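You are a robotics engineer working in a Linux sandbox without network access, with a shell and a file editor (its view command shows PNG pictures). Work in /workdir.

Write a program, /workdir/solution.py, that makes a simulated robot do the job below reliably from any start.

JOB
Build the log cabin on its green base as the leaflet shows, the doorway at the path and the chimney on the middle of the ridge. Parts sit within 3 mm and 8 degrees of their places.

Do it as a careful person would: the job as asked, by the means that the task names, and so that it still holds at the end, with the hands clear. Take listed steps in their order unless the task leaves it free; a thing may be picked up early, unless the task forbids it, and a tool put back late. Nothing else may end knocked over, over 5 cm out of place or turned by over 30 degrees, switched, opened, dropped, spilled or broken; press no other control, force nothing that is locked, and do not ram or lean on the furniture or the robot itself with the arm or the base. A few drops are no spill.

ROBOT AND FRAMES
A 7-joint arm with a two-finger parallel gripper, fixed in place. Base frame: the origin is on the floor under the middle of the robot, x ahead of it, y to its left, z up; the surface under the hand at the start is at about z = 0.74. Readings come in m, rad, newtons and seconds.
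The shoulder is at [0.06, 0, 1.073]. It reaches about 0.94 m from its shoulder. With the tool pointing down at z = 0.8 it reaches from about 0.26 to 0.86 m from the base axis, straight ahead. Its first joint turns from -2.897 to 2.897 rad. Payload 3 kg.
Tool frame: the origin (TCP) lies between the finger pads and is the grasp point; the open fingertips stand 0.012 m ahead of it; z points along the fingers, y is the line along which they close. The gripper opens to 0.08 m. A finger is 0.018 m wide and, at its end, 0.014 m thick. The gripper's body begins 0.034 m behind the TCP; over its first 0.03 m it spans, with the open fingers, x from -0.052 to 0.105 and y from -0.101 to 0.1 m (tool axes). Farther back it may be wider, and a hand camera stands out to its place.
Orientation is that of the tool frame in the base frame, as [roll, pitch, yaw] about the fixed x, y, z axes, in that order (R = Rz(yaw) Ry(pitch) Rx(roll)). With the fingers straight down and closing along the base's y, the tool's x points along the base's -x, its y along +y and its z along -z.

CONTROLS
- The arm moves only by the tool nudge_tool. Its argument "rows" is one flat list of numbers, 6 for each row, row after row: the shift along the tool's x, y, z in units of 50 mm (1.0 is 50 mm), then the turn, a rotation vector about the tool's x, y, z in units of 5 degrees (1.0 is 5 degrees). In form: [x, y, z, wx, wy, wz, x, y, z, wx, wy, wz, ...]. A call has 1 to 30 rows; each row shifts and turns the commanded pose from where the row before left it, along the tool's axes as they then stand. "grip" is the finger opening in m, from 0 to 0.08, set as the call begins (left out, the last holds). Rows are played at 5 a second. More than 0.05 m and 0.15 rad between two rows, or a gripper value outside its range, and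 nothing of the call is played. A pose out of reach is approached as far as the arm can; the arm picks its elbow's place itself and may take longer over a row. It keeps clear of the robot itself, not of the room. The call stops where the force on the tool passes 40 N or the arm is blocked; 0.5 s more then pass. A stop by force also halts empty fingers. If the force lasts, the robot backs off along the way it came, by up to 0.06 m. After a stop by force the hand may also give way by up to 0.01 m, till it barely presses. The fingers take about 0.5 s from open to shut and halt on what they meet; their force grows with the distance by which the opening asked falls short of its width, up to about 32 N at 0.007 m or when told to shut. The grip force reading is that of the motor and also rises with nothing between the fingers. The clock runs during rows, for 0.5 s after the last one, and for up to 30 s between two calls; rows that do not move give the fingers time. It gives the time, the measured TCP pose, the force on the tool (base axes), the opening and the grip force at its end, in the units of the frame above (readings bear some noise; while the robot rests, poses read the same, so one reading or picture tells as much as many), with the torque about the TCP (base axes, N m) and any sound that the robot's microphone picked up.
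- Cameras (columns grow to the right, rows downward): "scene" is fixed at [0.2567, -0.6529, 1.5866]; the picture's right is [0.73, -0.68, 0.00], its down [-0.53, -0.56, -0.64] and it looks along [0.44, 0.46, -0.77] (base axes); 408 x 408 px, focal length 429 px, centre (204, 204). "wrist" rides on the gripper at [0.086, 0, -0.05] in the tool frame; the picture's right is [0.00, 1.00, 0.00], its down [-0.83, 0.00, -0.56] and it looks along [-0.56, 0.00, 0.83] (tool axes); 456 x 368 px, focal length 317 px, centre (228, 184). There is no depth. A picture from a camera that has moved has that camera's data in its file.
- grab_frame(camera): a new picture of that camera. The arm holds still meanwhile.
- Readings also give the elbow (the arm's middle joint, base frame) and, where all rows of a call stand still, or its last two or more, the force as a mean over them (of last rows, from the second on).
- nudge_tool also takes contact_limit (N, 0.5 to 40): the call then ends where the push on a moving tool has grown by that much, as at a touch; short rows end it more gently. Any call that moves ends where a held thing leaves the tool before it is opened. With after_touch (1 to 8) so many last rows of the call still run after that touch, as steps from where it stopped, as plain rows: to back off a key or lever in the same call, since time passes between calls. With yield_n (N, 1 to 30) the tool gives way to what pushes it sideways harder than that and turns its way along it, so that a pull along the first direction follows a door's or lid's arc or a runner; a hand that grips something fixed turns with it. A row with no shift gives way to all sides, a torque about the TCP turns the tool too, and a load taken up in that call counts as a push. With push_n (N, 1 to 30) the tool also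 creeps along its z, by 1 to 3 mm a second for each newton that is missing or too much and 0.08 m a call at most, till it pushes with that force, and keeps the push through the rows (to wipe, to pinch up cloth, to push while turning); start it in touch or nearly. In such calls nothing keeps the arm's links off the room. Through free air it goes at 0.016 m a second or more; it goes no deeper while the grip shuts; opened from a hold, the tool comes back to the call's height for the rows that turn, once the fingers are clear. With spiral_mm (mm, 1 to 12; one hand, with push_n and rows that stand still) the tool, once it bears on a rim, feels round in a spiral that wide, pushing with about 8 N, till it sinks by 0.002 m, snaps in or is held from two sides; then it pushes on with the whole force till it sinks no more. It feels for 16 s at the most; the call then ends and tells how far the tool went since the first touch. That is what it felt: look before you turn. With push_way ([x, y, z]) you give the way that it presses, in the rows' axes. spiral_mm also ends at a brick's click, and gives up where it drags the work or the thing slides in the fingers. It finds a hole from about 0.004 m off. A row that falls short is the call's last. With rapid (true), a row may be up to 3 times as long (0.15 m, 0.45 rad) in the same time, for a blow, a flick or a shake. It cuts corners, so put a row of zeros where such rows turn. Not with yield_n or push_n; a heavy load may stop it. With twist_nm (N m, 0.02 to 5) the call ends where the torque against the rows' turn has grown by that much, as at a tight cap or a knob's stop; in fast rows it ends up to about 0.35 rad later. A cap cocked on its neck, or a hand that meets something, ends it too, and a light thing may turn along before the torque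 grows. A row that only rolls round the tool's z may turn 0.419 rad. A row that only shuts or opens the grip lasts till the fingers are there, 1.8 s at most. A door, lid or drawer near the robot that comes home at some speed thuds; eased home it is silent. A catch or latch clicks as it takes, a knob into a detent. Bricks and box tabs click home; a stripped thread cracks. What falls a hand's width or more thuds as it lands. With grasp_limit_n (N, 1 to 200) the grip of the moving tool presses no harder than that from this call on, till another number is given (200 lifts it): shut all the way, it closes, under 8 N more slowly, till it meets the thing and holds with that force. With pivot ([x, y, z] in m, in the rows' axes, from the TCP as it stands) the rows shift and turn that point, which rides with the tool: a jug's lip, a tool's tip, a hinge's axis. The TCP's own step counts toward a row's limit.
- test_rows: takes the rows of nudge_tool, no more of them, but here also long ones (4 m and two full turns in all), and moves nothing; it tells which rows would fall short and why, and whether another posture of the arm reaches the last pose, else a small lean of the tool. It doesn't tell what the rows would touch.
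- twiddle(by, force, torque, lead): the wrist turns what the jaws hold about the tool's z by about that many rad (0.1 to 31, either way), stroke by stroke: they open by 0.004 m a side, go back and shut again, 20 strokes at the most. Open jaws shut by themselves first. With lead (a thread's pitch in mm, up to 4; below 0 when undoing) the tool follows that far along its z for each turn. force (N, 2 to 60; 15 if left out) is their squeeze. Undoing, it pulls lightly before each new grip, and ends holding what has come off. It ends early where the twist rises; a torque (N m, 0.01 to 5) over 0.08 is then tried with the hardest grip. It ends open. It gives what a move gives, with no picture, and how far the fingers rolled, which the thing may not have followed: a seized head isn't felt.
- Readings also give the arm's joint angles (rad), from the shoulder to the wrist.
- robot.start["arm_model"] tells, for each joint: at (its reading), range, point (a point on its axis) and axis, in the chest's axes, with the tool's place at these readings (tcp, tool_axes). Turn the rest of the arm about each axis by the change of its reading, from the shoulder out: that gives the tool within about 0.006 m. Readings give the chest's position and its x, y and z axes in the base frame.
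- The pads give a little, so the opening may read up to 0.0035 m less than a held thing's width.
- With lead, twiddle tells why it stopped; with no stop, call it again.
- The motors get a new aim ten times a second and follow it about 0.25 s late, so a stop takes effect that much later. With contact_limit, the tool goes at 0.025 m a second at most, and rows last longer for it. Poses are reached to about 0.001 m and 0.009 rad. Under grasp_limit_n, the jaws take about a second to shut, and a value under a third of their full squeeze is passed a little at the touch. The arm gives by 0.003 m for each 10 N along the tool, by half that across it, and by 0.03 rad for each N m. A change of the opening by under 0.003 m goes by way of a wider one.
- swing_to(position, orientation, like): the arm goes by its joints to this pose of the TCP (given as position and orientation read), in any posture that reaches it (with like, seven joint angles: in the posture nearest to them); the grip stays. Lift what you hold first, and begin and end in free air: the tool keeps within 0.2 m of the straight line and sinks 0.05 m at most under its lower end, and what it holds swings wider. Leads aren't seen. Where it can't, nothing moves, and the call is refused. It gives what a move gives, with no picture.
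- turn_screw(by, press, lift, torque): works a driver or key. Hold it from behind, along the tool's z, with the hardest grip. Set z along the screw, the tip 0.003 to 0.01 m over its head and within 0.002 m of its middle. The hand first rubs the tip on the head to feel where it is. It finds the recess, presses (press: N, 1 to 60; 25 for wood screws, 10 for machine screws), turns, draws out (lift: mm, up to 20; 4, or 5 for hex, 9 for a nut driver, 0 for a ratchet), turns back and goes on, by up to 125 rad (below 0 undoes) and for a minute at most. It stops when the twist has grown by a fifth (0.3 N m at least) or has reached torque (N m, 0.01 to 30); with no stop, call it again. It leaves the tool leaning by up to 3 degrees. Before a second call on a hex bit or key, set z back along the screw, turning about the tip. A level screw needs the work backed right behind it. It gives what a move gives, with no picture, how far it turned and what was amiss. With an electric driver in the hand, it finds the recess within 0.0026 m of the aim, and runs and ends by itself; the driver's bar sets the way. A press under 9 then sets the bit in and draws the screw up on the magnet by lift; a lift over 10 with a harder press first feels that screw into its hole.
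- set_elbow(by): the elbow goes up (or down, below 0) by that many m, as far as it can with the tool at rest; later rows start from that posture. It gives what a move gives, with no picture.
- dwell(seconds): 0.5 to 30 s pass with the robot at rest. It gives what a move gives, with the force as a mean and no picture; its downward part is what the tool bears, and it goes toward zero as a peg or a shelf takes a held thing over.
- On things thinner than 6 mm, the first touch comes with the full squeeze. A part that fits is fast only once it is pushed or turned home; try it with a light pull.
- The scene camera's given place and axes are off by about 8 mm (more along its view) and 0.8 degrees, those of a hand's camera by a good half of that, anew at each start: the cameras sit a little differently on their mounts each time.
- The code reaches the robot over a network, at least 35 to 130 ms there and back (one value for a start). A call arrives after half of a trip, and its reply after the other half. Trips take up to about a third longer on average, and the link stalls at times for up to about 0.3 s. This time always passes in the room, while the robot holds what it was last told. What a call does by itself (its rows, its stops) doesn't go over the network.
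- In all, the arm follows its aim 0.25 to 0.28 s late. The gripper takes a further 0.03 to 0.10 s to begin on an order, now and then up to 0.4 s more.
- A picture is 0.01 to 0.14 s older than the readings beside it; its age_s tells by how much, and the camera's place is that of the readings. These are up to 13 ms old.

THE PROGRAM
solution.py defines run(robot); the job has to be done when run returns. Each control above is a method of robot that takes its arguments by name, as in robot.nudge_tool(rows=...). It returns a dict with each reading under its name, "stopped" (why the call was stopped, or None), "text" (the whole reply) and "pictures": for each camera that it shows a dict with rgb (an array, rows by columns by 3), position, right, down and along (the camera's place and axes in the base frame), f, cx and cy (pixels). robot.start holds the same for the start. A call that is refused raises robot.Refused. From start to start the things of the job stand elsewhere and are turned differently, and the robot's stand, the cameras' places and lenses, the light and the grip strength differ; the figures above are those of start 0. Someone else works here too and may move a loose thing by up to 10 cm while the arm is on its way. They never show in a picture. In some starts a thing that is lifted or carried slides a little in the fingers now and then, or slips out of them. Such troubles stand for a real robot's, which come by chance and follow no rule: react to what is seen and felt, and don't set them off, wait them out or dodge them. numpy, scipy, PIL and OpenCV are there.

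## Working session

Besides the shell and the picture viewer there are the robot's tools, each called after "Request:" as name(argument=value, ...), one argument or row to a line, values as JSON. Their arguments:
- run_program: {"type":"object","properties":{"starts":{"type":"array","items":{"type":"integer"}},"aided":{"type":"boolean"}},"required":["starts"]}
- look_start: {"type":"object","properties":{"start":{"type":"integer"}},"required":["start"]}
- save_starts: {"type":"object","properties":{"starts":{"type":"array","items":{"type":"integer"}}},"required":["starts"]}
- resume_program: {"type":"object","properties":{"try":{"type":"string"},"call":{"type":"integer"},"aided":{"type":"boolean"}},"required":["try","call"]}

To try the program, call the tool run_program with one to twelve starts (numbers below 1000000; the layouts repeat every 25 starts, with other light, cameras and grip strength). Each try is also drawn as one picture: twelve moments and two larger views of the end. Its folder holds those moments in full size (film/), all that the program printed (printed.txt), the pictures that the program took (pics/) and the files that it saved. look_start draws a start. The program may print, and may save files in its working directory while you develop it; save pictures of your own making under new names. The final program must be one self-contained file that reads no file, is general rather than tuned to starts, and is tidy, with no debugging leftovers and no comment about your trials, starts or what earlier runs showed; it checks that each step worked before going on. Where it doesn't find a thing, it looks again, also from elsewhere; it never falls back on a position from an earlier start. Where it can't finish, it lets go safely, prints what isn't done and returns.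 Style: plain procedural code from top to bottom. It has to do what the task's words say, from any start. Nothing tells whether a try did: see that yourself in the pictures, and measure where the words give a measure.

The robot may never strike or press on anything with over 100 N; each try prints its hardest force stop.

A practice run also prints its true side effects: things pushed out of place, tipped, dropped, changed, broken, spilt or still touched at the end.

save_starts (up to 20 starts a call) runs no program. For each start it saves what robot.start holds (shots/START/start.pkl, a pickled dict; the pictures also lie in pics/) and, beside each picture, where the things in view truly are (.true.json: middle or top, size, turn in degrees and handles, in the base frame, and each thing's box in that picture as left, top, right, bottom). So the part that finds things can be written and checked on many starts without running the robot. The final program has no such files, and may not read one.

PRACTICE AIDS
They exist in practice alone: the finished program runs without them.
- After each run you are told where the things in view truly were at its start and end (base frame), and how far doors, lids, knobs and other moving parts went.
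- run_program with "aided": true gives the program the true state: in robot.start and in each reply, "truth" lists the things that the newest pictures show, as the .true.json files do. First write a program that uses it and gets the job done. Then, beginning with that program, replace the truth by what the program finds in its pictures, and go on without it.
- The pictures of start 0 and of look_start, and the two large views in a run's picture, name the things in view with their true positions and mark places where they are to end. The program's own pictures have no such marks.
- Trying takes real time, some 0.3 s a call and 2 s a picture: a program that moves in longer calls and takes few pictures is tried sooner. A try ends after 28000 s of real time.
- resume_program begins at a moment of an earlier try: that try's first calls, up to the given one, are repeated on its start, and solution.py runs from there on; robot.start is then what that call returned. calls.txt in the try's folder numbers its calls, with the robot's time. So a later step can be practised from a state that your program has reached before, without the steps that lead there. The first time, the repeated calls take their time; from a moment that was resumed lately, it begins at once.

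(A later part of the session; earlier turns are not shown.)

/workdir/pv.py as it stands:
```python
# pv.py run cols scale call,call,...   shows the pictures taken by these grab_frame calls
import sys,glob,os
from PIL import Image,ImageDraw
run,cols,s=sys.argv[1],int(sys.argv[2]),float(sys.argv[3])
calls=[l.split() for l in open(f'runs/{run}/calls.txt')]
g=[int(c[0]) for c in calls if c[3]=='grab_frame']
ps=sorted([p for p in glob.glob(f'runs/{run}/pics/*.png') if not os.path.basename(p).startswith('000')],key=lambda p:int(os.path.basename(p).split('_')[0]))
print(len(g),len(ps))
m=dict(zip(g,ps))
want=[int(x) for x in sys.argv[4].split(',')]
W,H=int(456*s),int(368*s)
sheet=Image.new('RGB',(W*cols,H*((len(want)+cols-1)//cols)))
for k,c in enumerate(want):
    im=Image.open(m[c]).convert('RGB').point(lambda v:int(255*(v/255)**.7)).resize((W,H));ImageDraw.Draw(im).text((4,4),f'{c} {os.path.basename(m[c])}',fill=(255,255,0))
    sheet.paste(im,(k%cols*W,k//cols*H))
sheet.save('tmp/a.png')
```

Request:
run_program(
  starts=[412,413,414,415,416,417,418,419,420,421,422,423],
  aided=false,
)

```text
start 412: the program ran to its end; ended at 1156 s after 656 calls; force stops 0; side effects: none; picture: runs/063_start412/film.png
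truly, at the start (base frame, m): cabin base middle [0.615, 0.417, 0.757], turned -49.0 degrees; side wall log middle [0.257, 0.524, 0.756], turned -169.0 degrees; side wall log middle [0.349, 0.577, 0.759], turned -44.0 degrees; side wall log middle [0.38, 0.61, 0.759], turned -44.0 degrees; side wall log middle [0.411, 0.643, 0.759], turned -44.0 degrees; side wall log middle [0.442, 0.675, 0.759], turned -44.0 degrees; side wall log middle [0.46, 0.722, 0.759], turned -45.0 degrees; door log middle [0.355, 0.305, 0.75], turned 79.0 degrees; end wall log middle [0.597, 0.147, 0.75], turned -44.0 degrees; door log middle [0.479, 0.505, 0.759], turned -44.0 degrees; end wall log middle [0.694, 0.229, 0.759], turned -45.0 degrees; door log middle [0.546, 0.54, 0.759], turned 5.0 degrees; end wall log middle [0.726, 0.261, 0.759], turned -45.0 degrees; door log middle [0.564, 0.595, 0.759], turned -44.0 degrees; end wall log middle [0.758, 0.293, 0.759], turned -45.0 degrees; cabin gable middle [0.789, 0.325, 0.77], turned -45.0 degrees
truly, at the end (base frame, m): cabin base middle [0.615, 0.417, 0.757], turned -49.0 degrees; side wall log middle [0.652, 0.396, 0.803], turned 41.0 degrees; side wall log middle [0.6, 0.457, 0.803], turned -139.0 degrees; side wall log middle [0.653, 0.397, 0.783], turned -139.0 degrees; side wall log middle [0.599, 0.458, 0.822], turned -139.0 degrees; end wall log middle [0.573, 0.38, 0.812], turned -49.0 degrees; door log middle [0.599, 0.35, 0.774], turned -49.0 degrees; end wall log middle [0.68, 0.473, 0.793], turned -49.0 degrees; end wall log middle [0.68, 0.474, 0.774], turned -49.0 degrees; door log middle [0.599, 0.35, 0.793], turned -49.0 degrees; end wall log middle [0.679, 0.474, 0.812], turned -49.0 degrees; cabin gable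 middle [0.679, 0.474, 0.843], turned -49.0 degrees; roof panel middle [0.604, 0.453, 0.853], turned 41.0 degrees; cabin gable middle [0.572, 0.381, 0.843], turned -49.0 degrees; roof panel middle [0.648, 0.403, 0.853], turned -139.0 degrees; chimney middle [0.625, 0.427, 0.884], turned 131.0 degrees
The cabin is built.

start 413: the program ran to its end; ended at 1167 s after 657 calls; force stops 0; side effects: none; picture: runs/063_start413/film.png
truly, at the start (base frame, m): cabin base middle [0.479, 0.57, 0.757], turned -41.0 degrees; side wall log middle [0.127, 0.543, 0.75], turned -53.0 degrees; side wall log middle [0.205, 0.718, 0.759], turned -45.0 degrees; side wall log middle [0.237, 0.75, 0.759], turned -45.0 degrees; side wall log middle [0.245, 0.806, 0.759], turned -54.0 degrees; side wall log middle [0.3, 0.814, 0.759], turned -45.0 degrees; door log middle [0.159, 0.598, 0.75], turned 161.0 degrees; end wall log middle [0.522, 0.344, 0.759], turned -45.0 degrees; door log middle [0.321, 0.634, 0.759], turned 70.0 degrees; end wall log middle [0.554, 0.375, 0.759], turned -45.0 degrees; door log middle [0.376, 0.686, 0.759], turned -45.0 degrees; end wall log middle [0.586, 0.407, 0.759], turned -45.0 degrees; end wall log middle [0.618, 0.439, 0.759], turned -45.0 degrees; cabin gable middle [0.65, 0.47, 0.77], turned -45.0 degrees; roof panel middle [0.693, 0.337, 0.76], turned 50.0 degrees; cabin gable middle [0.682, 0.502, 0.77], turned -45.0 degrees
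truly, at the end (base frame, m): cabin base middle [0.479, 0.57, 0.757], turned -41.0 degrees; side wall log middle [0.459, 0.607, 0.822], turned -131.0 degrees; side wall log middle [0.519, 0.554, 0.783], turned -131.0 degrees; side wall log middle [0.519, 0.554, 0.803], turned -131.0 degrees; end wall log middle [0.442, 0.528, 0.812], turned -42.0 degrees; door log middle [0.472, 0.501, 0.774], turned -41.0 degrees; end wall log middle [0.536, 0.634, 0.793], turned -41.0 degrees; door log middle [0.472, 0.502, 0.793], turned -42.0 degrees; end wall log middle [0.536, 0.634, 0.774], turned -41.0 degrees; end wall log middle [0.536, 0.634, 0.812], turned -42.0 degrees; cabin gable middle [0.536, 0.634, 0.843], turned -41.0 degrees; roof panel middle [0.464, 0.604, 0.853], turned 49.0 degrees; cabin gable middle [0.442, 0.528, 0.843], turned -41.0 degrees; roof panel middle [0.514, 0.559, 0.853], turned 49.0 degrees; chimney middle [0.489, 0.581, 0.884], turned 139.0 degrees; cabin leaflet middle [0.658, 0.749, 0.873], turned -45.0 degrees
The cabin is built.

start 414: the program ran to its end; ended at 897 s after 535 calls; force stops 0; side effects: none; picture: runs/063_start414/film.png
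truly, at the start (base frame, m): cabin base middle [0.668, -0.036, 0.757], turned -87.0 degrees; side wall log middle [0.442, 0.25, 0.75], turned 79.0 degrees; side wall log middle [0.592, 0.259, 0.759], turned -88.0 degrees; side wall log middle [0.637, 0.26, 0.759], turned -88.0 degrees; side wall log middle [0.682, 0.262, 0.759], turned -88.0 degrees; side wall log middle [0.727, 0.263, 0.759], turned -88.0 degrees; side wall log middle [0.772, 0.265, 0.759], turned -88.0 degrees; door log middle [0.555, 0.112, 0.759], turned 27.0 degrees; end wall log middle [0.563, -0.251, 0.759], turned -87.0 degrees; door log middle [0.665, 0.122, 0.759], turned -43.0 degrees; end wall log middle [0.598, -0.253, 0.759], turned -92.0 degrees; door log middle [0.715, 0.093, 0.759], turned 100.0 degrees; end wall log middle [0.653, -0.246, 0.759], turned -87.0 degrees; door log middle [0.787, 0.101, 0.759], turned -3.0 degrees; end wall log middle [0.698, -0.244, 0.759], turned -87.0 degrees; cabin gable middle [0.383, -0.193, 0.762], turned -173.0 degrees
truly, at the end (base frame, m): cabin base middle [0.668, -0.036, 0.757], turned -87.0 degrees; side wall log middle [0.686, -0.076, 0.822], turned 3.0 degrees; side wall log middle [0.681, 0.005, 0.783], turned -177.0 degrees; side wall log middle [0.685, -0.075, 0.783], turned -177.0 degrees; side wall log middle [0.685, -0.076, 0.803], turned -177.0 degrees; side wall log middle [0.682, 0.004, 0.822], turned -177.0 degrees; door log middle [0.614, -0.079, 0.774], turned -87.0 degrees; end wall log middle [0.754, -0.032, 0.812], turned -87.0 degrees; door log middle [0.614, -0.079, 0.793], turned 93.0 degrees; end wall log middle [0.754, -0.032, 0.774], turned -87.0 degrees; end wall log middle [0.754, -0.032, 0.793], turned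 -87.0 degrees; cabin gable middle [0.755, -0.032, 0.843], turned -87.0 degrees; roof panel middle [0.682, -0.002, 0.853], turned 3.0 degrees; cabin gable middle [0.613, -0.039, 0.843], turned -87.0 degrees; roof panel middle [0.685, -0.069, 0.853], turned -177.0 degrees; chimney middle [0.683, -0.034, 0.884], turned -87.0 degrees
The cabin is built.

start 415: the program ran to its end; ended at 842 s after 502 calls; force stops 0; side effects: none; picture: runs/063_start415/film.png
truly, at the start (base frame, m): cabin base middle [0.567, -0.022, 0.757], turned 90.0 degrees; side wall log middle [0.464, 0.244, 0.75], turned 82.0 degrees; side wall log middle [0.552, 0.263, 0.759], turned -90.0 degrees; side wall log middle [0.597, 0.263, 0.759], turned -90.0 degrees; side wall log middle [0.642, 0.263, 0.759], turned -90.0 degrees; side wall log middle [0.688, 0.301, 0.759], turned 84.0 degrees; side wall log middle [0.796, 0.303, 0.755], turned -45.0 degrees; door log middle [0.527, 0.119, 0.759], turned -90.0 degrees; end wall log middle [0.471, -0.158, 0.757], turned 171.0 degrees; door log middle [0.575, 0.137, 0.759], turned 119.0 degrees; end wall log middle [0.553, -0.229, 0.759], turned -90.0 degrees; door log middle [0.651, 0.119, 0.759], turned -90.0 degrees; end wall log middle [0.598, -0.229, 0.759], turned -90.0 degrees; door log middle [0.678, 0.175, 0.759], turned -91.0 degrees; end wall log middle [0.643, -0.229, 0.759], turned -90.0 degrees; cabin gable middle [0.688, -0.229, 0.77], turned -90.0 degrees
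truly, at the end (base frame, m): cabin base middle [0.567, -0.022, 0.757], turned 90.0 degrees; side wall log middle [0.552, 0.018, 0.822], turned 0.0 degrees; side wall log middle [0.552, -0.062, 0.803], turned -180.0 degrees; side wall log middle [0.552, -0.062, 0.783], turned 0.0 degrees; side wall log middle [0.553, -0.062, 0.822], turned -180.0 degrees; door log middle [0.623, -0.061, 0.774], turned -90.0 degrees; end wall log middle [0.481, -0.022, 0.812], turned -89.0 degrees; door log middle [0.624, -0.061, 0.793], turned 90.0 degrees; end wall log middle [0.481, -0.022, 0.774], turned -90.0 degrees; end wall log middle [0.481, -0.022, 0.793], turned -89.0 degrees; end wall log middle [0.623, -0.021, 0.812], turned -89.0 degrees; cabin gable middle [0.482, -0.023, 0.843], turned -89.0 degrees; roof panel middle [0.552, 0.011, 0.853], turned 0.0 degrees; cabin gable middle [0.623, -0.022, 0.843], turned -90.0 degrees; roof panel middle [0.553, -0.056, 0.853], turned 0.0 degrees; chimney middle [0.552, -0.022, 0.884], turned 90.0 degrees
The cabin is built.

start 416: the program ran to its end; ended at 1323 s after 669 calls; force stops 1, the hardest at 40 N; side effects: none; picture: runs/063_start416/film.png
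truly, at the start (base frame, m): cabin base middle [0.692, 0.019, 0.757], turned -94.0 degrees; side wall log middle [0.496, 0.349, 0.756], turned 29.0 degrees; side wall log middle [0.602, 0.313, 0.759], turned -90.0 degrees; side wall log middle [0.647, 0.313, 0.759], turned -90.0 degrees; side wall log middle [0.692, 0.313, 0.759], turned -90.0 degrees; side wall log middle [0.737, 0.313, 0.759], turned -90.0 degrees; side wall log middle [0.837, 0.404, 0.747], turned -63.0 degrees; door log middle [0.588, 0.183, 0.759], turned -25.0 degrees; end wall log middle [0.491, -0.147, 0.75], turned -101.0 degrees; door log middle [0.639, 0.169, 0.759], turned -90.0 degrees; end wall log middle [0.589, -0.192, 0.759], turned 67.0 degrees; door log middle [0.747, 0.183, 0.759], turned -22.0 degrees; end wall log middle [0.648, -0.179, 0.759], turned -90.0 degrees; door log middle [0.803, 0.159, 0.759], turned 68.0 degrees; end wall log middle [0.693, -0.179, 0.759], turned -90.0 degrees; cabin gable middle [0.739, -0.166, 0.77], turned -86.0 degrees
truly, at the end (base frame, m): cabin base middle [0.692, 0.019, 0.757], turned -94.0 degrees; side wall log middle [0.705, -0.022, 0.783], turned -4.0 degrees; side wall log middle [0.705, -0.021, 0.803], turned 176.0 degrees; side wall log middle [0.71, 0.058, 0.783], turned 176.0 degrees; side wall log middle [0.71, 0.058, 0.822], turned 176.0 degrees; door log middle [0.634, -0.017, 0.793], turned -94.0 degrees; end wall log middle [0.636, 0.023, 0.812], turned -94.0 degrees; end wall log middle [0.778, 0.014, 0.774], turned 86.0 degrees; door log middle [0.634, -0.017, 0.774], turned -94.0 degrees; end wall log middle [0.778, 0.014, 0.793], turned -94.0 degrees; end wall log middle [0.778, 0.013, 0.812], turned -94.0 degrees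; cabin gable middle [0.778, 0.013, 0.843], turned -94.0 degrees; roof panel middle [0.71, 0.051, 0.853], turned -4.0 degrees; cabin gable middle [0.636, 0.023, 0.843], turned -94.0 degrees; roof panel middle [0.704, -0.015, 0.853], turned 176.0 degrees; chimney middle [0.707, 0.018, 0.884], turned -94.0 degrees
The cabin is built.

start 417: the program ran to its end; ended at 941 s after 535 calls; force stops 0; side effects: none; picture: runs/063_start417/film.png
truly, at the start (base frame, m): cabin base middle [0.534, 0.484, 0.757], turned -45.0 degrees; side wall log middle [0.253, 0.602, 0.759], turned -50.0 degrees; side wall log middle [0.275, 0.655, 0.759], turned -47.0 degrees; side wall log middle [0.308, 0.686, 0.759], turned -47.0 degrees; side wall log middle [0.341, 0.716, 0.759], turned -47.0 degrees; side wall log middle [0.374, 0.747, 0.759], turned -47.0 degrees; side wall log middle [0.406, 0.778, 0.759], turned -47.0 degrees; door log middle [0.23, 0.493, 0.75], turned 171.0 degrees; end wall log middle [0.589, 0.241, 0.759], turned -32.0 degrees; door log middle [0.385, 0.532, 0.759], turned 61.0 degrees; end wall log middle [0.59, 0.315, 0.759], turned -37.0 degrees; door log middle [0.447, 0.631, 0.759], turned 6.0 degrees; end wall log middle [0.655, 0.331, 0.759], turned -45.0 degrees; door log middle [0.526, 0.655, 0.759], turned -150.0 degrees; end wall log middle [0.687, 0.363, 0.759], turned -45.0 degrees; cabin gable middle [0.448, 0.224, 0.762], turned -45.0 degrees
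truly, at the end (base frame, m): cabin base middle [0.534, 0.484, 0.757], turned -45.0 degrees; side wall log middle [0.573, 0.467, 0.783], turned -135.0 degrees; side wall log middle [0.573, 0.467, 0.803], turned -135.0 degrees; side wall log middle [0.517, 0.524, 0.783], turned -135.0 degrees; side wall log middle [0.573, 0.466, 0.822], turned -135.0 degrees; side wall log middle [0.516, 0.523, 0.822], turned -135.0 degrees; door log middle [0.523, 0.417, 0.793], turned 135.0 degrees; end wall log middle [0.595, 0.546, 0.793], turned -45.0 degrees; end wall log middle [0.494, 0.445, 0.812], turned -45.0 degrees; door log middle [0.522, 0.416, 0.774], turned -45.0 degrees; end wall log middle [0.595, 0.545, 0.774], turned -45.0 degrees; end wall log middle [0.595, 0.545, 0.812], turned -45.0 degrees; cabin gable middle [0.593, 0.545, 0.843], turned -45.0 degrees; roof panel middle [0.521, 0.519, 0.853], turned 45.0 degrees; cabin gable middle [0.494, 0.444, 0.843], turned -45.0 degrees; roof panel middle [0.567, 0.472, 0.853], turned 45.0 degrees
The cabin is built.

start 418: the program ran to its end; ended at 1199 s after 441 calls; force stops 0; side effects: door log is still touched; picture: runs/063_start418/film.png
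truly, at the start (base frame, m): cabin base middle [0.565, 0.445, 0.757], turned -47.0 degrees; side wall log middle [0.272, 0.595, 0.759], turned -46.0 degrees; side wall log middle [0.304, 0.626, 0.759], turned -46.0 degrees; side wall log middle [0.337, 0.657, 0.759], turned -46.0 degrees; side wall log middle [0.369, 0.689, 0.759], turned -46.0 degrees; side wall log middle [0.402, 0.72, 0.759], turned -46.0 degrees; side wall log middle [0.434, 0.751, 0.759], turned -46.0 degrees; door log middle [0.337, 0.405, 0.75], turned -122.0 degrees; end wall log middle [0.6, 0.211, 0.75], turned -46.0 degrees; door log middle [0.427, 0.522, 0.759], turned 141.0 degrees; end wall log middle [0.659, 0.264, 0.759], turned -45.0 degrees; door log middle [0.492, 0.598, 0.759], turned -117.0 degrees; end wall log middle [0.69, 0.296, 0.759], turned -45.0 degrees; door log middle [0.527, 0.663, 0.759], turned -30.0 degrees; end wall log middle [0.722, 0.328, 0.759], turned -45.0 degrees; cabin gable middle [0.647, 0.227, 0.77], turned 140.0 degrees
truly, at the end (base frame, m): cabin base middle [0.565, 0.444, 0.757], turned -47.0 degrees; side wall log middle [0.302, 0.589, 0.759], turned -46.0 degrees; side wall log middle [0.304, 0.626, 0.759], turned -46.0 degrees; side wall log middle [0.604, 0.426, 0.783], turned -137.0 degrees; side wall log middle [0.548, 0.484, 0.783], turned -137.0 degrees; side wall log middle [0.402, 0.72, 0.759], turned -46.0 degrees; side wall log middle [0.434, 0.751, 0.759], turned -46.0 degrees; door log middle [0.551, 0.377, 0.793], turned 133.0 degrees; end wall log middle [0.6, 0.211, 0.75], turned -46.0 degrees; door log middle [0.497, 0.436, 0.774], turned 133.0 degrees; end wall log middle [0.659, 0.264, 0.759], turned -45.0 degrees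; door log middle [0.552, 0.377, 0.774], turned 134.0 degrees; end wall log middle [0.627, 0.504, 0.774], turned -47.0 degrees; door log middle [0.651, 0.4, 1.007], turned -55.0 degrees; end wall log middle [0.722, 0.328, 0.759], turned -45.0 degrees; cabin gable middle [0.647, 0.227, 0.77], turned 140.0 degrees
Not done. Still to be placed: door log, end log, side log, side log, end log, end log, side log, side log, gable, gable, roof panel, roof panel, chimney

start 419: the program ran to its end; ended at 909 s after 485 calls; force stops 0; side effects: none; picture: runs/063_start419/film.png
truly, at the start (base frame, m): cabin base middle [0.569, 0.444, 0.757], turned -44.0 degrees; side wall log middle [0.238, 0.562, 0.756], turned 100.0 degrees; side wall log middle [0.311, 0.612, 0.759], turned -45.0 degrees; side wall log middle [0.346, 0.659, 0.759], turned 133.0 degrees; side wall log middle [0.374, 0.676, 0.759], turned -45.0 degrees; side wall log middle [0.406, 0.707, 0.759], turned -45.0 degrees; side wall log middle [0.487, 0.781, 0.755], turned 13.0 degrees; door log middle [0.395, 0.492, 0.759], turned -45.0 degrees; end wall log middle [0.615, 0.231, 0.759], turned 136.0 degrees; door log middle [0.433, 0.57, 0.759], turned 27.0 degrees; end wall log middle [0.659, 0.264, 0.759], turned -45.0 degrees; door log middle [0.482, 0.547, 0.759], turned 27.0 degrees; end wall log middle [0.69, 0.296, 0.759], turned -45.0 degrees; door log middle [0.537, 0.646, 0.759], turned 128.0 degrees; end wall log middle [0.722, 0.328, 0.759], turned -45.0 degrees; cabin gable middle [0.494, 0.189, 0.762], turned -152.0 degrees
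truly, at the end (base frame, m): cabin base middle [0.569, 0.444, 0.757], turned -44.0 degrees; side wall log middle [0.608, 0.427, 0.783], turned -135.0 degrees; side wall log middle [0.607, 0.426, 0.822], turned 46.0 degrees; side wall log middle [0.607, 0.426, 0.803], turned -134.0 degrees; side wall log middle [0.551, 0.483, 0.822], turned 46.0 degrees; door log middle [0.558, 0.376, 0.793], turned -45.0 degrees; end wall log middle [0.628, 0.506, 0.774], turned 135.0 degrees; door log middle [0.557, 0.376, 0.774], turned -45.0 degrees; end wall log middle [0.629, 0.505, 0.812], turned -44.0 degrees; end wall log middle [0.629, 0.505, 0.793], turned -44.0 degrees; end wall log middle [0.529, 0.404, 0.812], turned -44.0 degrees; cabin gable middle [0.629, 0.505, 0.843], turned -44.0 degrees; roof panel middle [0.604, 0.432, 0.853], turned -134.0 degrees; cabin gable middle [0.529, 0.403, 0.843], turned -44.0 degrees; roof panel middle [0.556, 0.478, 0.853], turned -134.0 degrees; chimney middle [0.579, 0.454, 0.884], turned -44.0 degrees
The cabin is built.

start 420: the program ran to its end; ended at 910 s after 508 calls; force stops 0; side effects: none; picture: runs/063_start420/film.png
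truly, at the start (base frame, m): cabin base middle [0.656, -0.033, 0.757], turned -92.0 degrees; side wall log middle [0.48, 0.255, 0.754], turned 49.0 degrees; side wall log middle [0.593, 0.28, 0.759], turned -92.0 degrees; side wall log middle [0.638, 0.278, 0.759], turned -92.0 degrees; side wall log middle [0.683, 0.277, 0.759], turned -92.0 degrees; side wall log middle [0.728, 0.275, 0.759], turned -92.0 degrees; side wall log middle [0.773, 0.274, 0.759], turned -92.0 degrees; door log middle [0.535, 0.126, 0.759], turned 102.0 degrees; end wall log middle [0.557, -0.229, 0.759], turned -90.0 degrees; door log middle [0.597, 0.128, 0.759], turned -61.0 degrees; end wall log middle [0.602, -0.229, 0.759], turned -90.0 degrees; door log middle [0.716, 0.082, 0.747], turned -2.0 degrees; end wall log middle [0.647, -0.229, 0.759], turned -90.0 degrees; door log middle [0.767, 0.15, 0.759], turned 122.0 degrees; end wall log middle [0.692, -0.229, 0.759], turned -90.0 degrees; cabin gable middle [0.767, -0.194, 0.77], turned -51.0 degrees
truly, at the end (base frame, m): cabin base middle [0.656, -0.033, 0.757], turned -91.0 degrees; side wall log middle [0.671, -0.073, 0.803], turned -1.0 degrees; side wall log middle [0.673, 0.006, 0.783], turned 178.0 degrees; side wall log middle [0.673, 0.007, 0.822], turned 178.0 degrees; side wall log middle [0.671, -0.073, 0.822], turned 178.0 degrees; side wall log middle [0.671, -0.073, 0.783], turned 179.0 degrees; side wall log middle [0.673, 0.006, 0.803], turned 178.0 degrees; door log middle [0.602, 0.009, 0.774], turned 88.0 degrees; end wall log middle [0.743, -0.035, 0.774], turned -91.0 degrees; door log middle [0.6, -0.072, 0.774], turned -91.0 degrees; end wall log middle [0.743, -0.035, 0.793], turned -91.0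 degrees; door log middle [0.602, 0.009, 0.793], turned 88.0 degrees; end wall log middle [0.743, -0.035, 0.812], turned -92.0 degrees; door log middle [0.6, -0.072, 0.793], turned 89.0 degrees; end wall log middle [0.601, -0.032, 0.812], turned -92.0 degrees; cabin gable middle [0.601, -0.031, 0.843], turned 88.0 degrees
The cabin is built.

start 421: the program ran to its end; ended at 940 s after 530 calls; force stops 0; side effects: none; picture: runs/063_start421/film.png
truly, at the start (base frame, m): cabin base middle [0.684, 0.013, 0.757], turned -89.0 degrees; side wall log middle [0.487, 0.309, 0.755], turned 8.0 degrees; side wall log middle [0.603, 0.313, 0.759], turned -90.0 degrees; side wall log middle [0.648, 0.313, 0.759], turned -90.0 degrees; side wall log middle [0.693, 0.313, 0.759], turned -90.0 degrees; side wall log middle [0.738, 0.313, 0.759], turned -90.0 degrees; side wall log middle [0.804, 0.34, 0.759], turned -112.0 degrees; door log middle [0.547, 0.164, 0.759], turned -161.0 degrees; end wall log middle [0.519, -0.188, 0.756], turned 47.0 degrees; door log middle [0.621, 0.176, 0.759], turned -151.0 degrees; end wall log middle [0.602, -0.179, 0.759], turned -90.0 degrees; door log middle [0.701, 0.169, 0.759], turned -90.0 degrees; end wall log middle [0.647, -0.179, 0.759], turned -90.0 degrees; door log middle [0.772, 0.138, 0.756], turned 102.0 degrees; end wall log middle [0.692, -0.179, 0.759], turned -90.0 degrees; cabin gable middle [0.737, -0.179, 0.77], turned -90.0 degrees
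truly, at the end (base frame, m): cabin base middle [0.684, 0.013, 0.757], turned -89.0 degrees; side wall log middle [0.698, 0.054, 0.803], turned 1.0 degrees; side wall log middle [0.7, -0.026, 0.822], turned -179.0 degrees; side wall log middle [0.7, -0.026, 0.803], turned -179.0 degrees; side wall log middle [0.7, -0.026, 0.783], turned -179.0 degrees; side wall log middle [0.698, 0.054, 0.783], turned -178.0 degrees; side wall log middle [0.698, 0.054, 0.822], turned -179.0 degrees; door log middle [0.629, -0.028, 0.793], turned 91.0 degrees; end wall log middle [0.628, 0.012, 0.812], turned 91.0 degrees; end wall log middle [0.77, 0.016, 0.793], turned -88.0 degrees; door log middle [0.629, -0.028, 0.774], turned -89.0 degrees; end wall log middle [0.77, 0.016, 0.774], turned -89.0 degrees; end wall log middle [0.77, 0.015, 0.812], turned -89.0 degrees; cabin gable middle [0.77, 0.016, 0.843], turned -88.0 degrees; roof panel middle [0.699, 0.048, 0.853], turned 1.0 degrees; cabin gable middle [0.627, 0.013, 0.843], turned -89.0 degrees
The cabin is built.

start 422: the program ran to its end; ended at 908 s after 512 calls; force stops 0; side effects: none; picture: runs/063_start422/film.png
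truly, at the start (base frame, m): cabin base middle [0.692, -0.038, 0.757], turned -89.0 degrees; side wall log middle [0.386, 0.209, 0.75], turned 86.0 degrees; side wall log middle [0.604, 0.247, 0.759], turned -90.0 degrees; side wall log middle [0.649, 0.247, 0.759], turned -90.0 degrees; side wall log middle [0.694, 0.247, 0.759], turned -90.0 degrees; side wall log middle [0.739, 0.246, 0.759], turned -90.0 degrees; side wall log middle [0.784, 0.246, 0.759], turned -90.0 degrees; door log middle [0.539, 0.115, 0.759], turned -130.0 degrees; end wall log middle [0.51, -0.21, 0.756], turned 163.0 degrees; door log middle [0.624, 0.097, 0.759], turned 130.0 degrees; end wall log middle [0.602, -0.229, 0.759], turned -90.0 degrees; door log middle [0.718, 0.108, 0.759], turned 21.0 degrees; end wall log middle [0.647, -0.229, 0.759], turned -90.0 degrees; door log middle [0.781, 0.107, 0.759], turned 168.0 degrees; end wall log middle [0.692, -0.229, 0.759], turned -90.0 degrees; cabin gable middle [0.737, -0.229, 0.77], turned -90.0 degrees
truly, at the end (base frame, m): cabin base middle [0.692, -0.038, 0.757], turned -89.0 degrees; side wall log middle [0.707, 0.002, 0.803], turned 1.0 degrees; side wall log middle [0.709, -0.078, 0.803], turned -179.0 degrees; side wall log middle [0.707, 0.002, 0.783], turned -179.0 degrees; side wall log middle [0.709, -0.078, 0.783], turned -179.0 degrees; side wall log middle [0.708, -0.079, 0.822], turned -179.0 degrees; side wall log middle [0.706, 0.001, 0.822], turned -179.0 degrees; door log middle [0.635, 0.0, 0.774], turned 91.0 degrees; end wall log middle [0.779, -0.037, 0.793], turned -89.0 degrees; door log middle [0.637, -0.08, 0.774], turned 91.0 degrees; end wall log middle [0.637, -0.04, 0.812], turned -89.0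 degrees; door log middle [0.636, 0.0, 0.793], turned -89.0 degrees; end wall log middle [0.778, -0.037, 0.774], turned -88.0 degrees; door log middle [0.638, -0.08, 0.793], turned 91.0 degrees; end wall log middle [0.779, -0.037, 0.812], turned -89.0 degrees; cabin gable middle [0.778, -0.037, 0.843], turned -89.0 degrees
The cabin is built.

start 423: the program ran to its end; ended at 782 s after 423 calls; force stops 0; side effects: none; picture: runs/063_start423/film.png
truly, at the start (base frame, m): cabin base middle [0.659, -0.134, 0.757], turned -90.0 degrees; side wall log middle [0.49, 0.144, 0.755], turned 163.0 degrees; side wall log middle [0.607, 0.175, 0.759], turned -84.0 degrees; side wall log middle [0.652, 0.18, 0.759], turned -84.0 degrees; side wall log middle [0.697, 0.184, 0.759], turned -84.0 degrees; side wall log middle [0.742, 0.189, 0.759], turned -84.0 degrees; side wall log middle [0.791, 0.201, 0.759], turned -74.0 degrees; door log middle [0.478, -0.034, 0.75], turned -131.0 degrees; end wall log middle [0.5, -0.326, 0.75], turned 105.0 degrees; door log middle [0.647, 0.035, 0.759], turned 86.0 degrees; end wall log middle [0.603, -0.329, 0.759], turned -90.0 degrees; door log middle [0.678, -0.023, 0.75], turned -7.0 degrees; end wall log middle [0.648, -0.329, 0.759], turned -90.0 degrees; door log middle [0.805, 0.034, 0.759], turned 147.0 degrees; end wall log middle [0.693, -0.329, 0.759], turned -90.0 degrees; cabin gable middle [0.738, -0.329, 0.77], turned -90.0 degrees
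truly, at the end (base frame, m): cabin base middle [0.659, -0.134, 0.757], turned -90.0 degrees; side wall log middle [0.673, -0.174, 0.803], turned 180.0 degrees; side wall log middle [0.674, -0.174, 0.822], turned 180.0 degrees; side wall log middle [0.674, -0.094, 0.783], turned 180.0 degrees; side wall log middle [0.674, -0.174, 0.783], turned 180.0 degrees; side wall log middle [0.674, -0.094, 0.822], turned 180.0 degrees; door log middle [0.602, -0.094, 0.774], turned -90.0 degrees; end wall log middle [0.603, -0.134, 0.812], turned -91.0 degrees; door log middle [0.603, -0.174, 0.774], turned 90.0 degrees; end wall log middle [0.744, -0.135, 0.774], turned -90.0 degrees; door log middle [0.603, -0.174, 0.793], turned -90.0 degrees; end wall log middle [0.745, -0.135, 0.793], turned -90.0 degrees; end wall log middle [0.745, -0.135, 0.812], turned -91.0 degrees; cabin gable middle [0.745, -0.134, 0.843], turned -90.0 degrees; roof panel middle [0.674, -0.101, 0.853], turned 0.0 degrees; cabin gable middle [0.603, -0.134, 0.843], turned -90.0 degrees
The cabin is built.
```

```bash
cd /workdir; cp solution.py tmp/solution_063.py; sed -n '170,300p' runs/063_start418/calls.txt | awk '{printf "%s:%d%s ", $1,$2,substr($4,1,1)}'; G=$(sed -n '196,270p' runs/063_start418/calls.txt | awk '$4=="grab_frame"{printf "%s,",$1}'); python3 pv.py 063_start418 6 0.65 ${G}441; cat src/20_arm.py
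```

```text
170:322n 171:322g 172:327n 173:328g 174:329n 175:330n 176:332n 177:334n 178:336n 179:336g 180:340n 181:340g 182:344n 183:345n 184:347n 185:349n 186:350n 187:355n 188:355g 189:359n 190:359g 191:374n 192:374g 193:383n 194:385n 195:385g 196:395s 197:401n 198:401g 199:403n 200:404g 201:406n 202:406g 203:408n 204:408g 205:410s 206:412n 207:412g 208:415n 209:415g 210:418n 211:418g 212:421n 213:421g 214:424n 215:424g 216:428n 217:428g 218:450n 219:450g 220:456n 221:456g 222:471n 223:471g 224:474n 225:474g 226:476n 227:476g 228:478n 229:479g 230:481n 231:481g 232:484n 233:485g 234:487n 235:488g 236:490n 237:490g 238:492n 239:493g 240:495n 241:496g 242:528n 243:528g 244:532n 245:532g 246:541n 247:541g 248:543n 249:547n 250:547g 251:550n 252:550g 253:557n 254:557g 255:572n 256:573n 257:573g 258:605n 259:605g 260:607n 261:607g 262:610n 263:610g 264:612n 265:612g 266:615n 267:615g 268:618n 269:618g 270:621n 271:621g 272:622s 273:625n 274:625g 275:627n 276:627g 277:630n 278:630g 279:663n 280:663g 281:667n 282:667g 283:684n 284:684g 285:695n 286:697n 287:697g 288:733n 289:733g 290:736n 291:736g 292:738n 293:738g 294:741n 295:741g 296:743n 297:743g 298:746n 299:746g 300:749n 176 176
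# ---------------------------------------------------------------- the arm

UPPER_ARM, FOREARM, WRIST_OFFSET, HAND_LENGTH = 0.327, 0.393, 0.088, 0.207
DOWN = np.diag([-1.0, 1.0, -1.0, 1.0])
TIP = 12 * MM       # from the grasp point to the fingertips
WIDE_OPEN = 0.08
FINGER_REACH = 0.938    # from the shoulder to the farthest spot on the table that the fingertips can press
HALF_TABLE = 0.58   # the room's origin is on the table's middle line, as far back as the leaflet's foot
SAG = 25 * MM       # room for a carried part to slide down and tip in the fingers


def hand_body_points():
    """Points on the palm, the cameras and the wrist, in the tool frame."""
    palm = [(x, y, min(-34, 11 - abs(y) / 2)) for x in (-20, 0, 20) for y in np.linspace(-101, 101, 21)]
    flanks = grid((-30, 30), np.linspace(-103, 103, 9), (-60, -85, -112))
    camera = [(x, y, z) for x, z in ((35, -34), (52, -34), (70, -36), (88, -44), (106, -59), (106, -88))
              for y in (-16, 0, 16)]
    bracket = [(x, y, z) for x, z in ((-36, -36), (-53, -45), (-53, -70)) for y in (-36, -18, 0, 18, 36)]
    wrist = [(55 * np.cos(a), 55 * np.sin(a), z)
             for a in np.arange(12) * np.pi / 6 for z in (-130, -180, -230, -290)]
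    return np.vstack([palm, flanks, camera, bracket, wrist]) * MM


HAND_BODY = hand_body_points()
KNUCKLE = np.array([(56 * np.cos(a), y, 56 * np.sin(a))
                    for a in np.arange(2, 7) * np.pi / 6 for y in range(-45, 136, 20)]) * MM
FINGER_GRID = grid((-9, -3, 3, 9), (0, 0.5, 1), (12, 6, 0, -10, -22)) * (MM, 1, MM)


def finger_points(opening):
    points = FINGER_GRID.copy()
    points[:, 1] = opening / 2 + points[:, 1] * (14 * MM + 0.26 * (TIP - points[:, 2]))
    return np.vstack([points, points * (1, -1, 1)])


def finger_solids(opening):
    """The fingers, a little enlarged, for masking them out of pictures."""
    inner = opening / MM / 2 - 0.8
    section = np.array([(inner, 13.5), (inner + 16, 13.5), (inner + 22, -6), (inner + 40, -40), (inner, -40)])
    return [prism(section * (side, 1), 0, -11.5, 11.5) for side in (-1, 1)]


def tool_pose(reading):
    pose = shift(*reading["position"])
    pose[:3, :3] = Rotation.from_euler("xyz", reading["orientation"]).as_matrix()
    return pose


def wrist_place(world, poses):
    """For one tool pose or many: the wrist as seen from the shoulder, and the direction from it to the hand's axis."""
    z = poses[..., :3, 2]
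    arm = poses[..., :3, 3] - HAND_LENGTH * z - world["shoulder"]
    out = arm - (arm * z).sum(-1, keepdims=True) * z
    out /= np.linalg.norm(out, axis=-1, keepdims=True)
    return arm - WRIST_OFFSET * out, out


def knuckle_points(world, pose):
    """Points on the end of the forearm, which stands out to the left of the wrist."""
    wrist, out = wrist_place(world, pose)
    return world["shoulder"] + wrist + KNUCKLE @ [out, np.cross(out, pose[:3, 2]), pose[:3, 2]]


def arm_posture(world, poses):
    """For one tool pose or many: the distance from shoulder to wrist, the hand's turn away from the arm's plane,
    its lean away from the robot, and its bend down from the forearm."""
    x, y, z, place = (poses[..., :3, k] for k in range(4))
    wrist, out = wrist_place(world, poses)
    stretch = np.linalg.norm(wrist, axis=-1)
    twist = wrap(np.arctan2(-(out * y).sum(-1), -(out * x).sum(-1)), 45 * DEG)
    outward = np.arcsin(np.clip((z * place)[..., :2].sum(-1) / np.linalg.norm(place[..., :2], axis=-1), -1, 1))
    corner = np.arccos(np.minimum((stretch ** 2 + FOREARM ** 2 - UPPER_ARM ** 2) / (2 * stretch * FOREARM), 1))
    return stretch, twist, outward, 78 * DEG + np.arcsin(wrist[..., 2] / stretch) - corner - outward


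def reachable(world, poses):
    stretch, twist, outward, bend = arm_posture(world, poses)
    return ((stretch > 0.235) & (stretch < 0.708) & (abs(twist - 45 * DEG) < 149 * DEG)
            & (outward > -0.58) & (bend > -0.45))


def clearance(world, points, ignore=None):
    """Least distance from points to the table, the walls and the things around."""
    least = points[:, 2].min() - world["table"]
    in_room = apply(inverse(world["room"]), points)
    least = min(least, HALF_TABLE - 0.03 - in_room[:, 1].max(), 0.2 - in_room[:, 0].max())
    low, high = points.min(0), points.max(0)
    fixtures = [world["workbench"], world["leaflet"], world["base"]] + world["boards"]
    for thing in fixtures + world["loose"] + world["built"]:
        shape = thing["shape"]
        corners = apply(thing["pose"], shape["corners"])
        if thing is not ignore and max((corners.min(0) - high).max(), (low - corners.max(0)).max()) < least:
            local = apply(inverse(thing["pose"]), points)
            least = min([least] + [outside(solid, local).min() for solid in shape["hull"]])
    return least


def hand_points(world, opening):
    """Points on the hand and on the part that it holds, in the tool frame."""
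    points = [HAND_BODY, finger_points(opening)]
    if world["held"]:
        load = apply(world["hold"], world["held"]["shape"]["samples"][::5, 0])
        points += [load, load - SAG * world["aim"][2, :3]]
    return np.vstack(points)


def play(world, path, **options):
    """Moves the tool through the poses, one a row. Tells whether it went all the way."""
    path = [pose for a, b in zip([world["aim"]] + path, path) for pose in straight(a, b, 0.049, 0.148)]
    for first in range(0, len(path), 30):
        poses = [world["aim"]] + path[first:first + 30]
        steps = np.array([step_between(a, b) for a, b in zip(poses, poses[1:])])
        rows = steps / np.repeat([0.05, 5 * DEG], 3)
        reading = world["robot"].nudge_tool(rows=rows.round(6).ravel().tolist(), **options)
        world.update(reading=reading, tool=tool_pose(reading), aim=poses[-1])
        distance, angle = gap_between(world["tool"], world["aim"])
        log("   FORCE", reading["clock"], reading["stopped"], reading["wrist_force"], world["tool"][:3, 3] / MM) if reading["stopped"] and "changed by" not in reading["stopped"] and "left" not in reading["stopped"] else 0
        if reading["stopped"] or distance > 8 * MM or angle > 3 * DEG:
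            world["aim"] = world["tool"]
            return False
    return True


def straight(start, goal, pace=0.03, angle=0.1):
    """Poses along a straight line, at most one pace and one angle apart."""
    step = step_between(start, goal)
    count = int(max(np.linalg.norm(step[:3]) / pace, np.linalg.norm(step[3:]) / angle)) + 1
    return [stepped(start, step * (k + 1) / count) for k in range(count)]


def polar(pose):
    """A tool pose as bearing, radius, height, turn about the vertical and lean (two numbers)."""
    lean = np.cross((0, 0, -1), pose[:3, 2])
    lean *= np.arccos(np.clip(-pose[2, 2], -1, 1)) / max(np.linalg.norm(lean), 1e-9)
    bearing = heading(pose[:3, 3])
    yaw = wrap(heading(-(turn(*-lean) @ pose)[:3, 0]), bearing + 45 * DEG)
    return np.array([bearing, np.hypot(*pose[:2, 3]), pose[2, 3], yaw, lean[0], lean[1]])


def sweep(start, goal):
    """Poses on an arc round the robot. The wrist turns the way its joint allows, while the hand leans little."""
    ends = [polar(start), polar(goal)]
    raised = [np.r_[end[:4], end[4:] / max(np.linalg.norm(end[4:]) / (32 * DEG), 1)] for end in ends]
    path = []
    for first, last in zip(ends[:1] + raised, raised + ends[1:]):
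        change = last - first
        way = np.linalg.norm([change[0] * max(first[1], last[1]), change[1], change[2]])
        count = np.ceil(max(way / 0.045, (abs(change[3]) + np.linalg.norm(change[4:])) / 0.14))
        for bearing, radius, z, yaw, lean_x, lean_y in np.linspace(first, last, int(count) + 1)[1:]:
            path.append(shift(radius * np.cos(bearing), radius * np.sin(bearing), z)
                        @ turn(lean_x, lean_y) @ turn(z=yaw) @ DOWN)
    return path or [goal]


def drawn_in(world, pose):
    """The pose, moved towards or away from the robot as far as the arm's length asks for."""
    outward = pose[:2, 3] / np.linalg.norm(pose[:2, 3])
    for _ in range(60):
        stretch = arm_posture(world, pose)[0]
        if 0.23 < stretch < 0.711:
            break
        pose = shift(*outward * np.sign(0.5 - stretch) * 3 * MM) @ pose
    return pose


def route(world, goal, opening):
    """The lowest way to the goal that keeps the hand and its load clear."""
    start = world["aim"]
    points = hand_points(world, max(opening, world["reading"]["gripper_width"]))
    floor = world["table"] + (0 if world["held"] else 44) * MM
    best, best_room = None, -np.inf
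    for height in start[2, 3] + np.arange(0, 0.3, 0.015):
        up, over = (drawn_in(world, shift(z=max(0, height - pose[2, 3])) @ pose) for pose in (start, goal))
        across = [drawn_in(world, pose) for pose in sweep(up, over)]
        checks = [np.vstack([apply(pose, points), knuckle_points(world, pose)])
                  for a, b in zip([up] + across, across) for pose in straight(a, b, 0.016)]
        room = min(min(clearance(world, check), check[:, 2].min() - floor) for check in checks)
        if room > best_room + MM:
            best, best_room = straight(start, up) + [up] + across + [over] + straight(over, goal), room
        if room > 14 * MM:
            break
    return best


def take_reading(world, reading):
    world.update(reading=reading, tool=tool_pose(reading), aim=tool_pose(reading))


def shoulder_twist(world):
    return abs(world["reading"]["joint angles"][0] - heading(world["tool"][:3, 3]))


def wound_up(world):
    """Whether the shoulder or the wrist has turned over, which brings it near its limits."""
    return shoulder_twist(world) > 1.5 or abs(world["reading"]["joint angles"][4]) > 2.1


def unwind(world):
    """Brings the arm, high over the table, back into a posture with the elbow up."""
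    bearing = heading(world["base"]["pose"][:3, 3])
    rest = turn(z=bearing) @ shift(0.5, 0, world["table"] + 0.38) @ DOWN
    above = shift(z=(rest - world["aim"])[2, 3]) @ world["aim"]
    play(world, [drawn_in(world, pose) for pose in straight(world["aim"], above)])
    play(world, route(world, rest, 0))
    if world["tool"][2, 3] > rest[2, 3] - 0.12:
        try:
            take_reading(world, world["robot"].set_elbow(by=0.2))
            take_reading(world, world["robot"].swing_to(
                position=rest[:3, 3].tolist(), orientation=Rotation.from_matrix(rest[:3, :3]).as_euler("xyz").tolist(),
                like=[bearing, 0, 0, 2.2, 0, 1.2, -0.8]))
        except world["robot"].Refused:
            log("   REFUSED swing", np.array(world["reading"]["joint angles"]))
            print("The arm keeps its posture.")
    log("   unwound", np.array(world["reading"]["joint angles"]))


def travel(world, goal, **options):
    """Goes to the goal with the elbow up, unwinding the arm where that is needed. Tells whether it got there."""
    for second_time in (False, True):
        if second_time or wound_up(world):
            unwind(world)
        elif shoulder_twist(world) > 0.5 and not world["held"]:
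            log("   elbow", np.array(world["reading"]["joint angles"]), world["tool"][:3, 3] / MM, world["reading"]["clock"], quiet=True)
            take_reading(world, world["robot"].set_elbow(by=0.1))
            log("   elbow", np.array(world["reading"]["joint angles"]), world["tool"][:3, 3] / MM, world["reading"]["clock"], quiet=True)
        arrived = play(world, route(world, goal, options.get("grip", 0)), **options)
        log("   SHORT", np.array(world["reading"]["joint angles"]), world["tool"][:3, 3] / MM, (world["reading"]["stopped"] or "")[:40], quiet=arrived)
        if world["reading"]["stopped"] or arrived and (world["held"] or not wound_up(world)):
            break
    return arrived


def steer(world, goal, points, tolerance):
    """Corrects the aim until these points of the tool frame stand where the goal puts them."""
    for _ in range(8):
        errors = (apply(world["tool"], points) - apply(goal, points)) * (1, 1, 0.5)
        if np.linalg.norm(errors, axis=1).max() < tolerance:
            break
        if not play(world, [stepped(world["aim"], 0.6 * step_between(world["tool"], goal))]):
            return False
    return True


def slide(world, way, pace, **options):
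    """Shifts the aim in a straight line."""
    return play(world, straight(world["aim"], shift(*way) @ world["aim"], pace), **options)


def set_grip(world, opening):
    play(world, [world["aim"]] * 4, grip=opening)
    return world["reading"]["gripper_width"]
```

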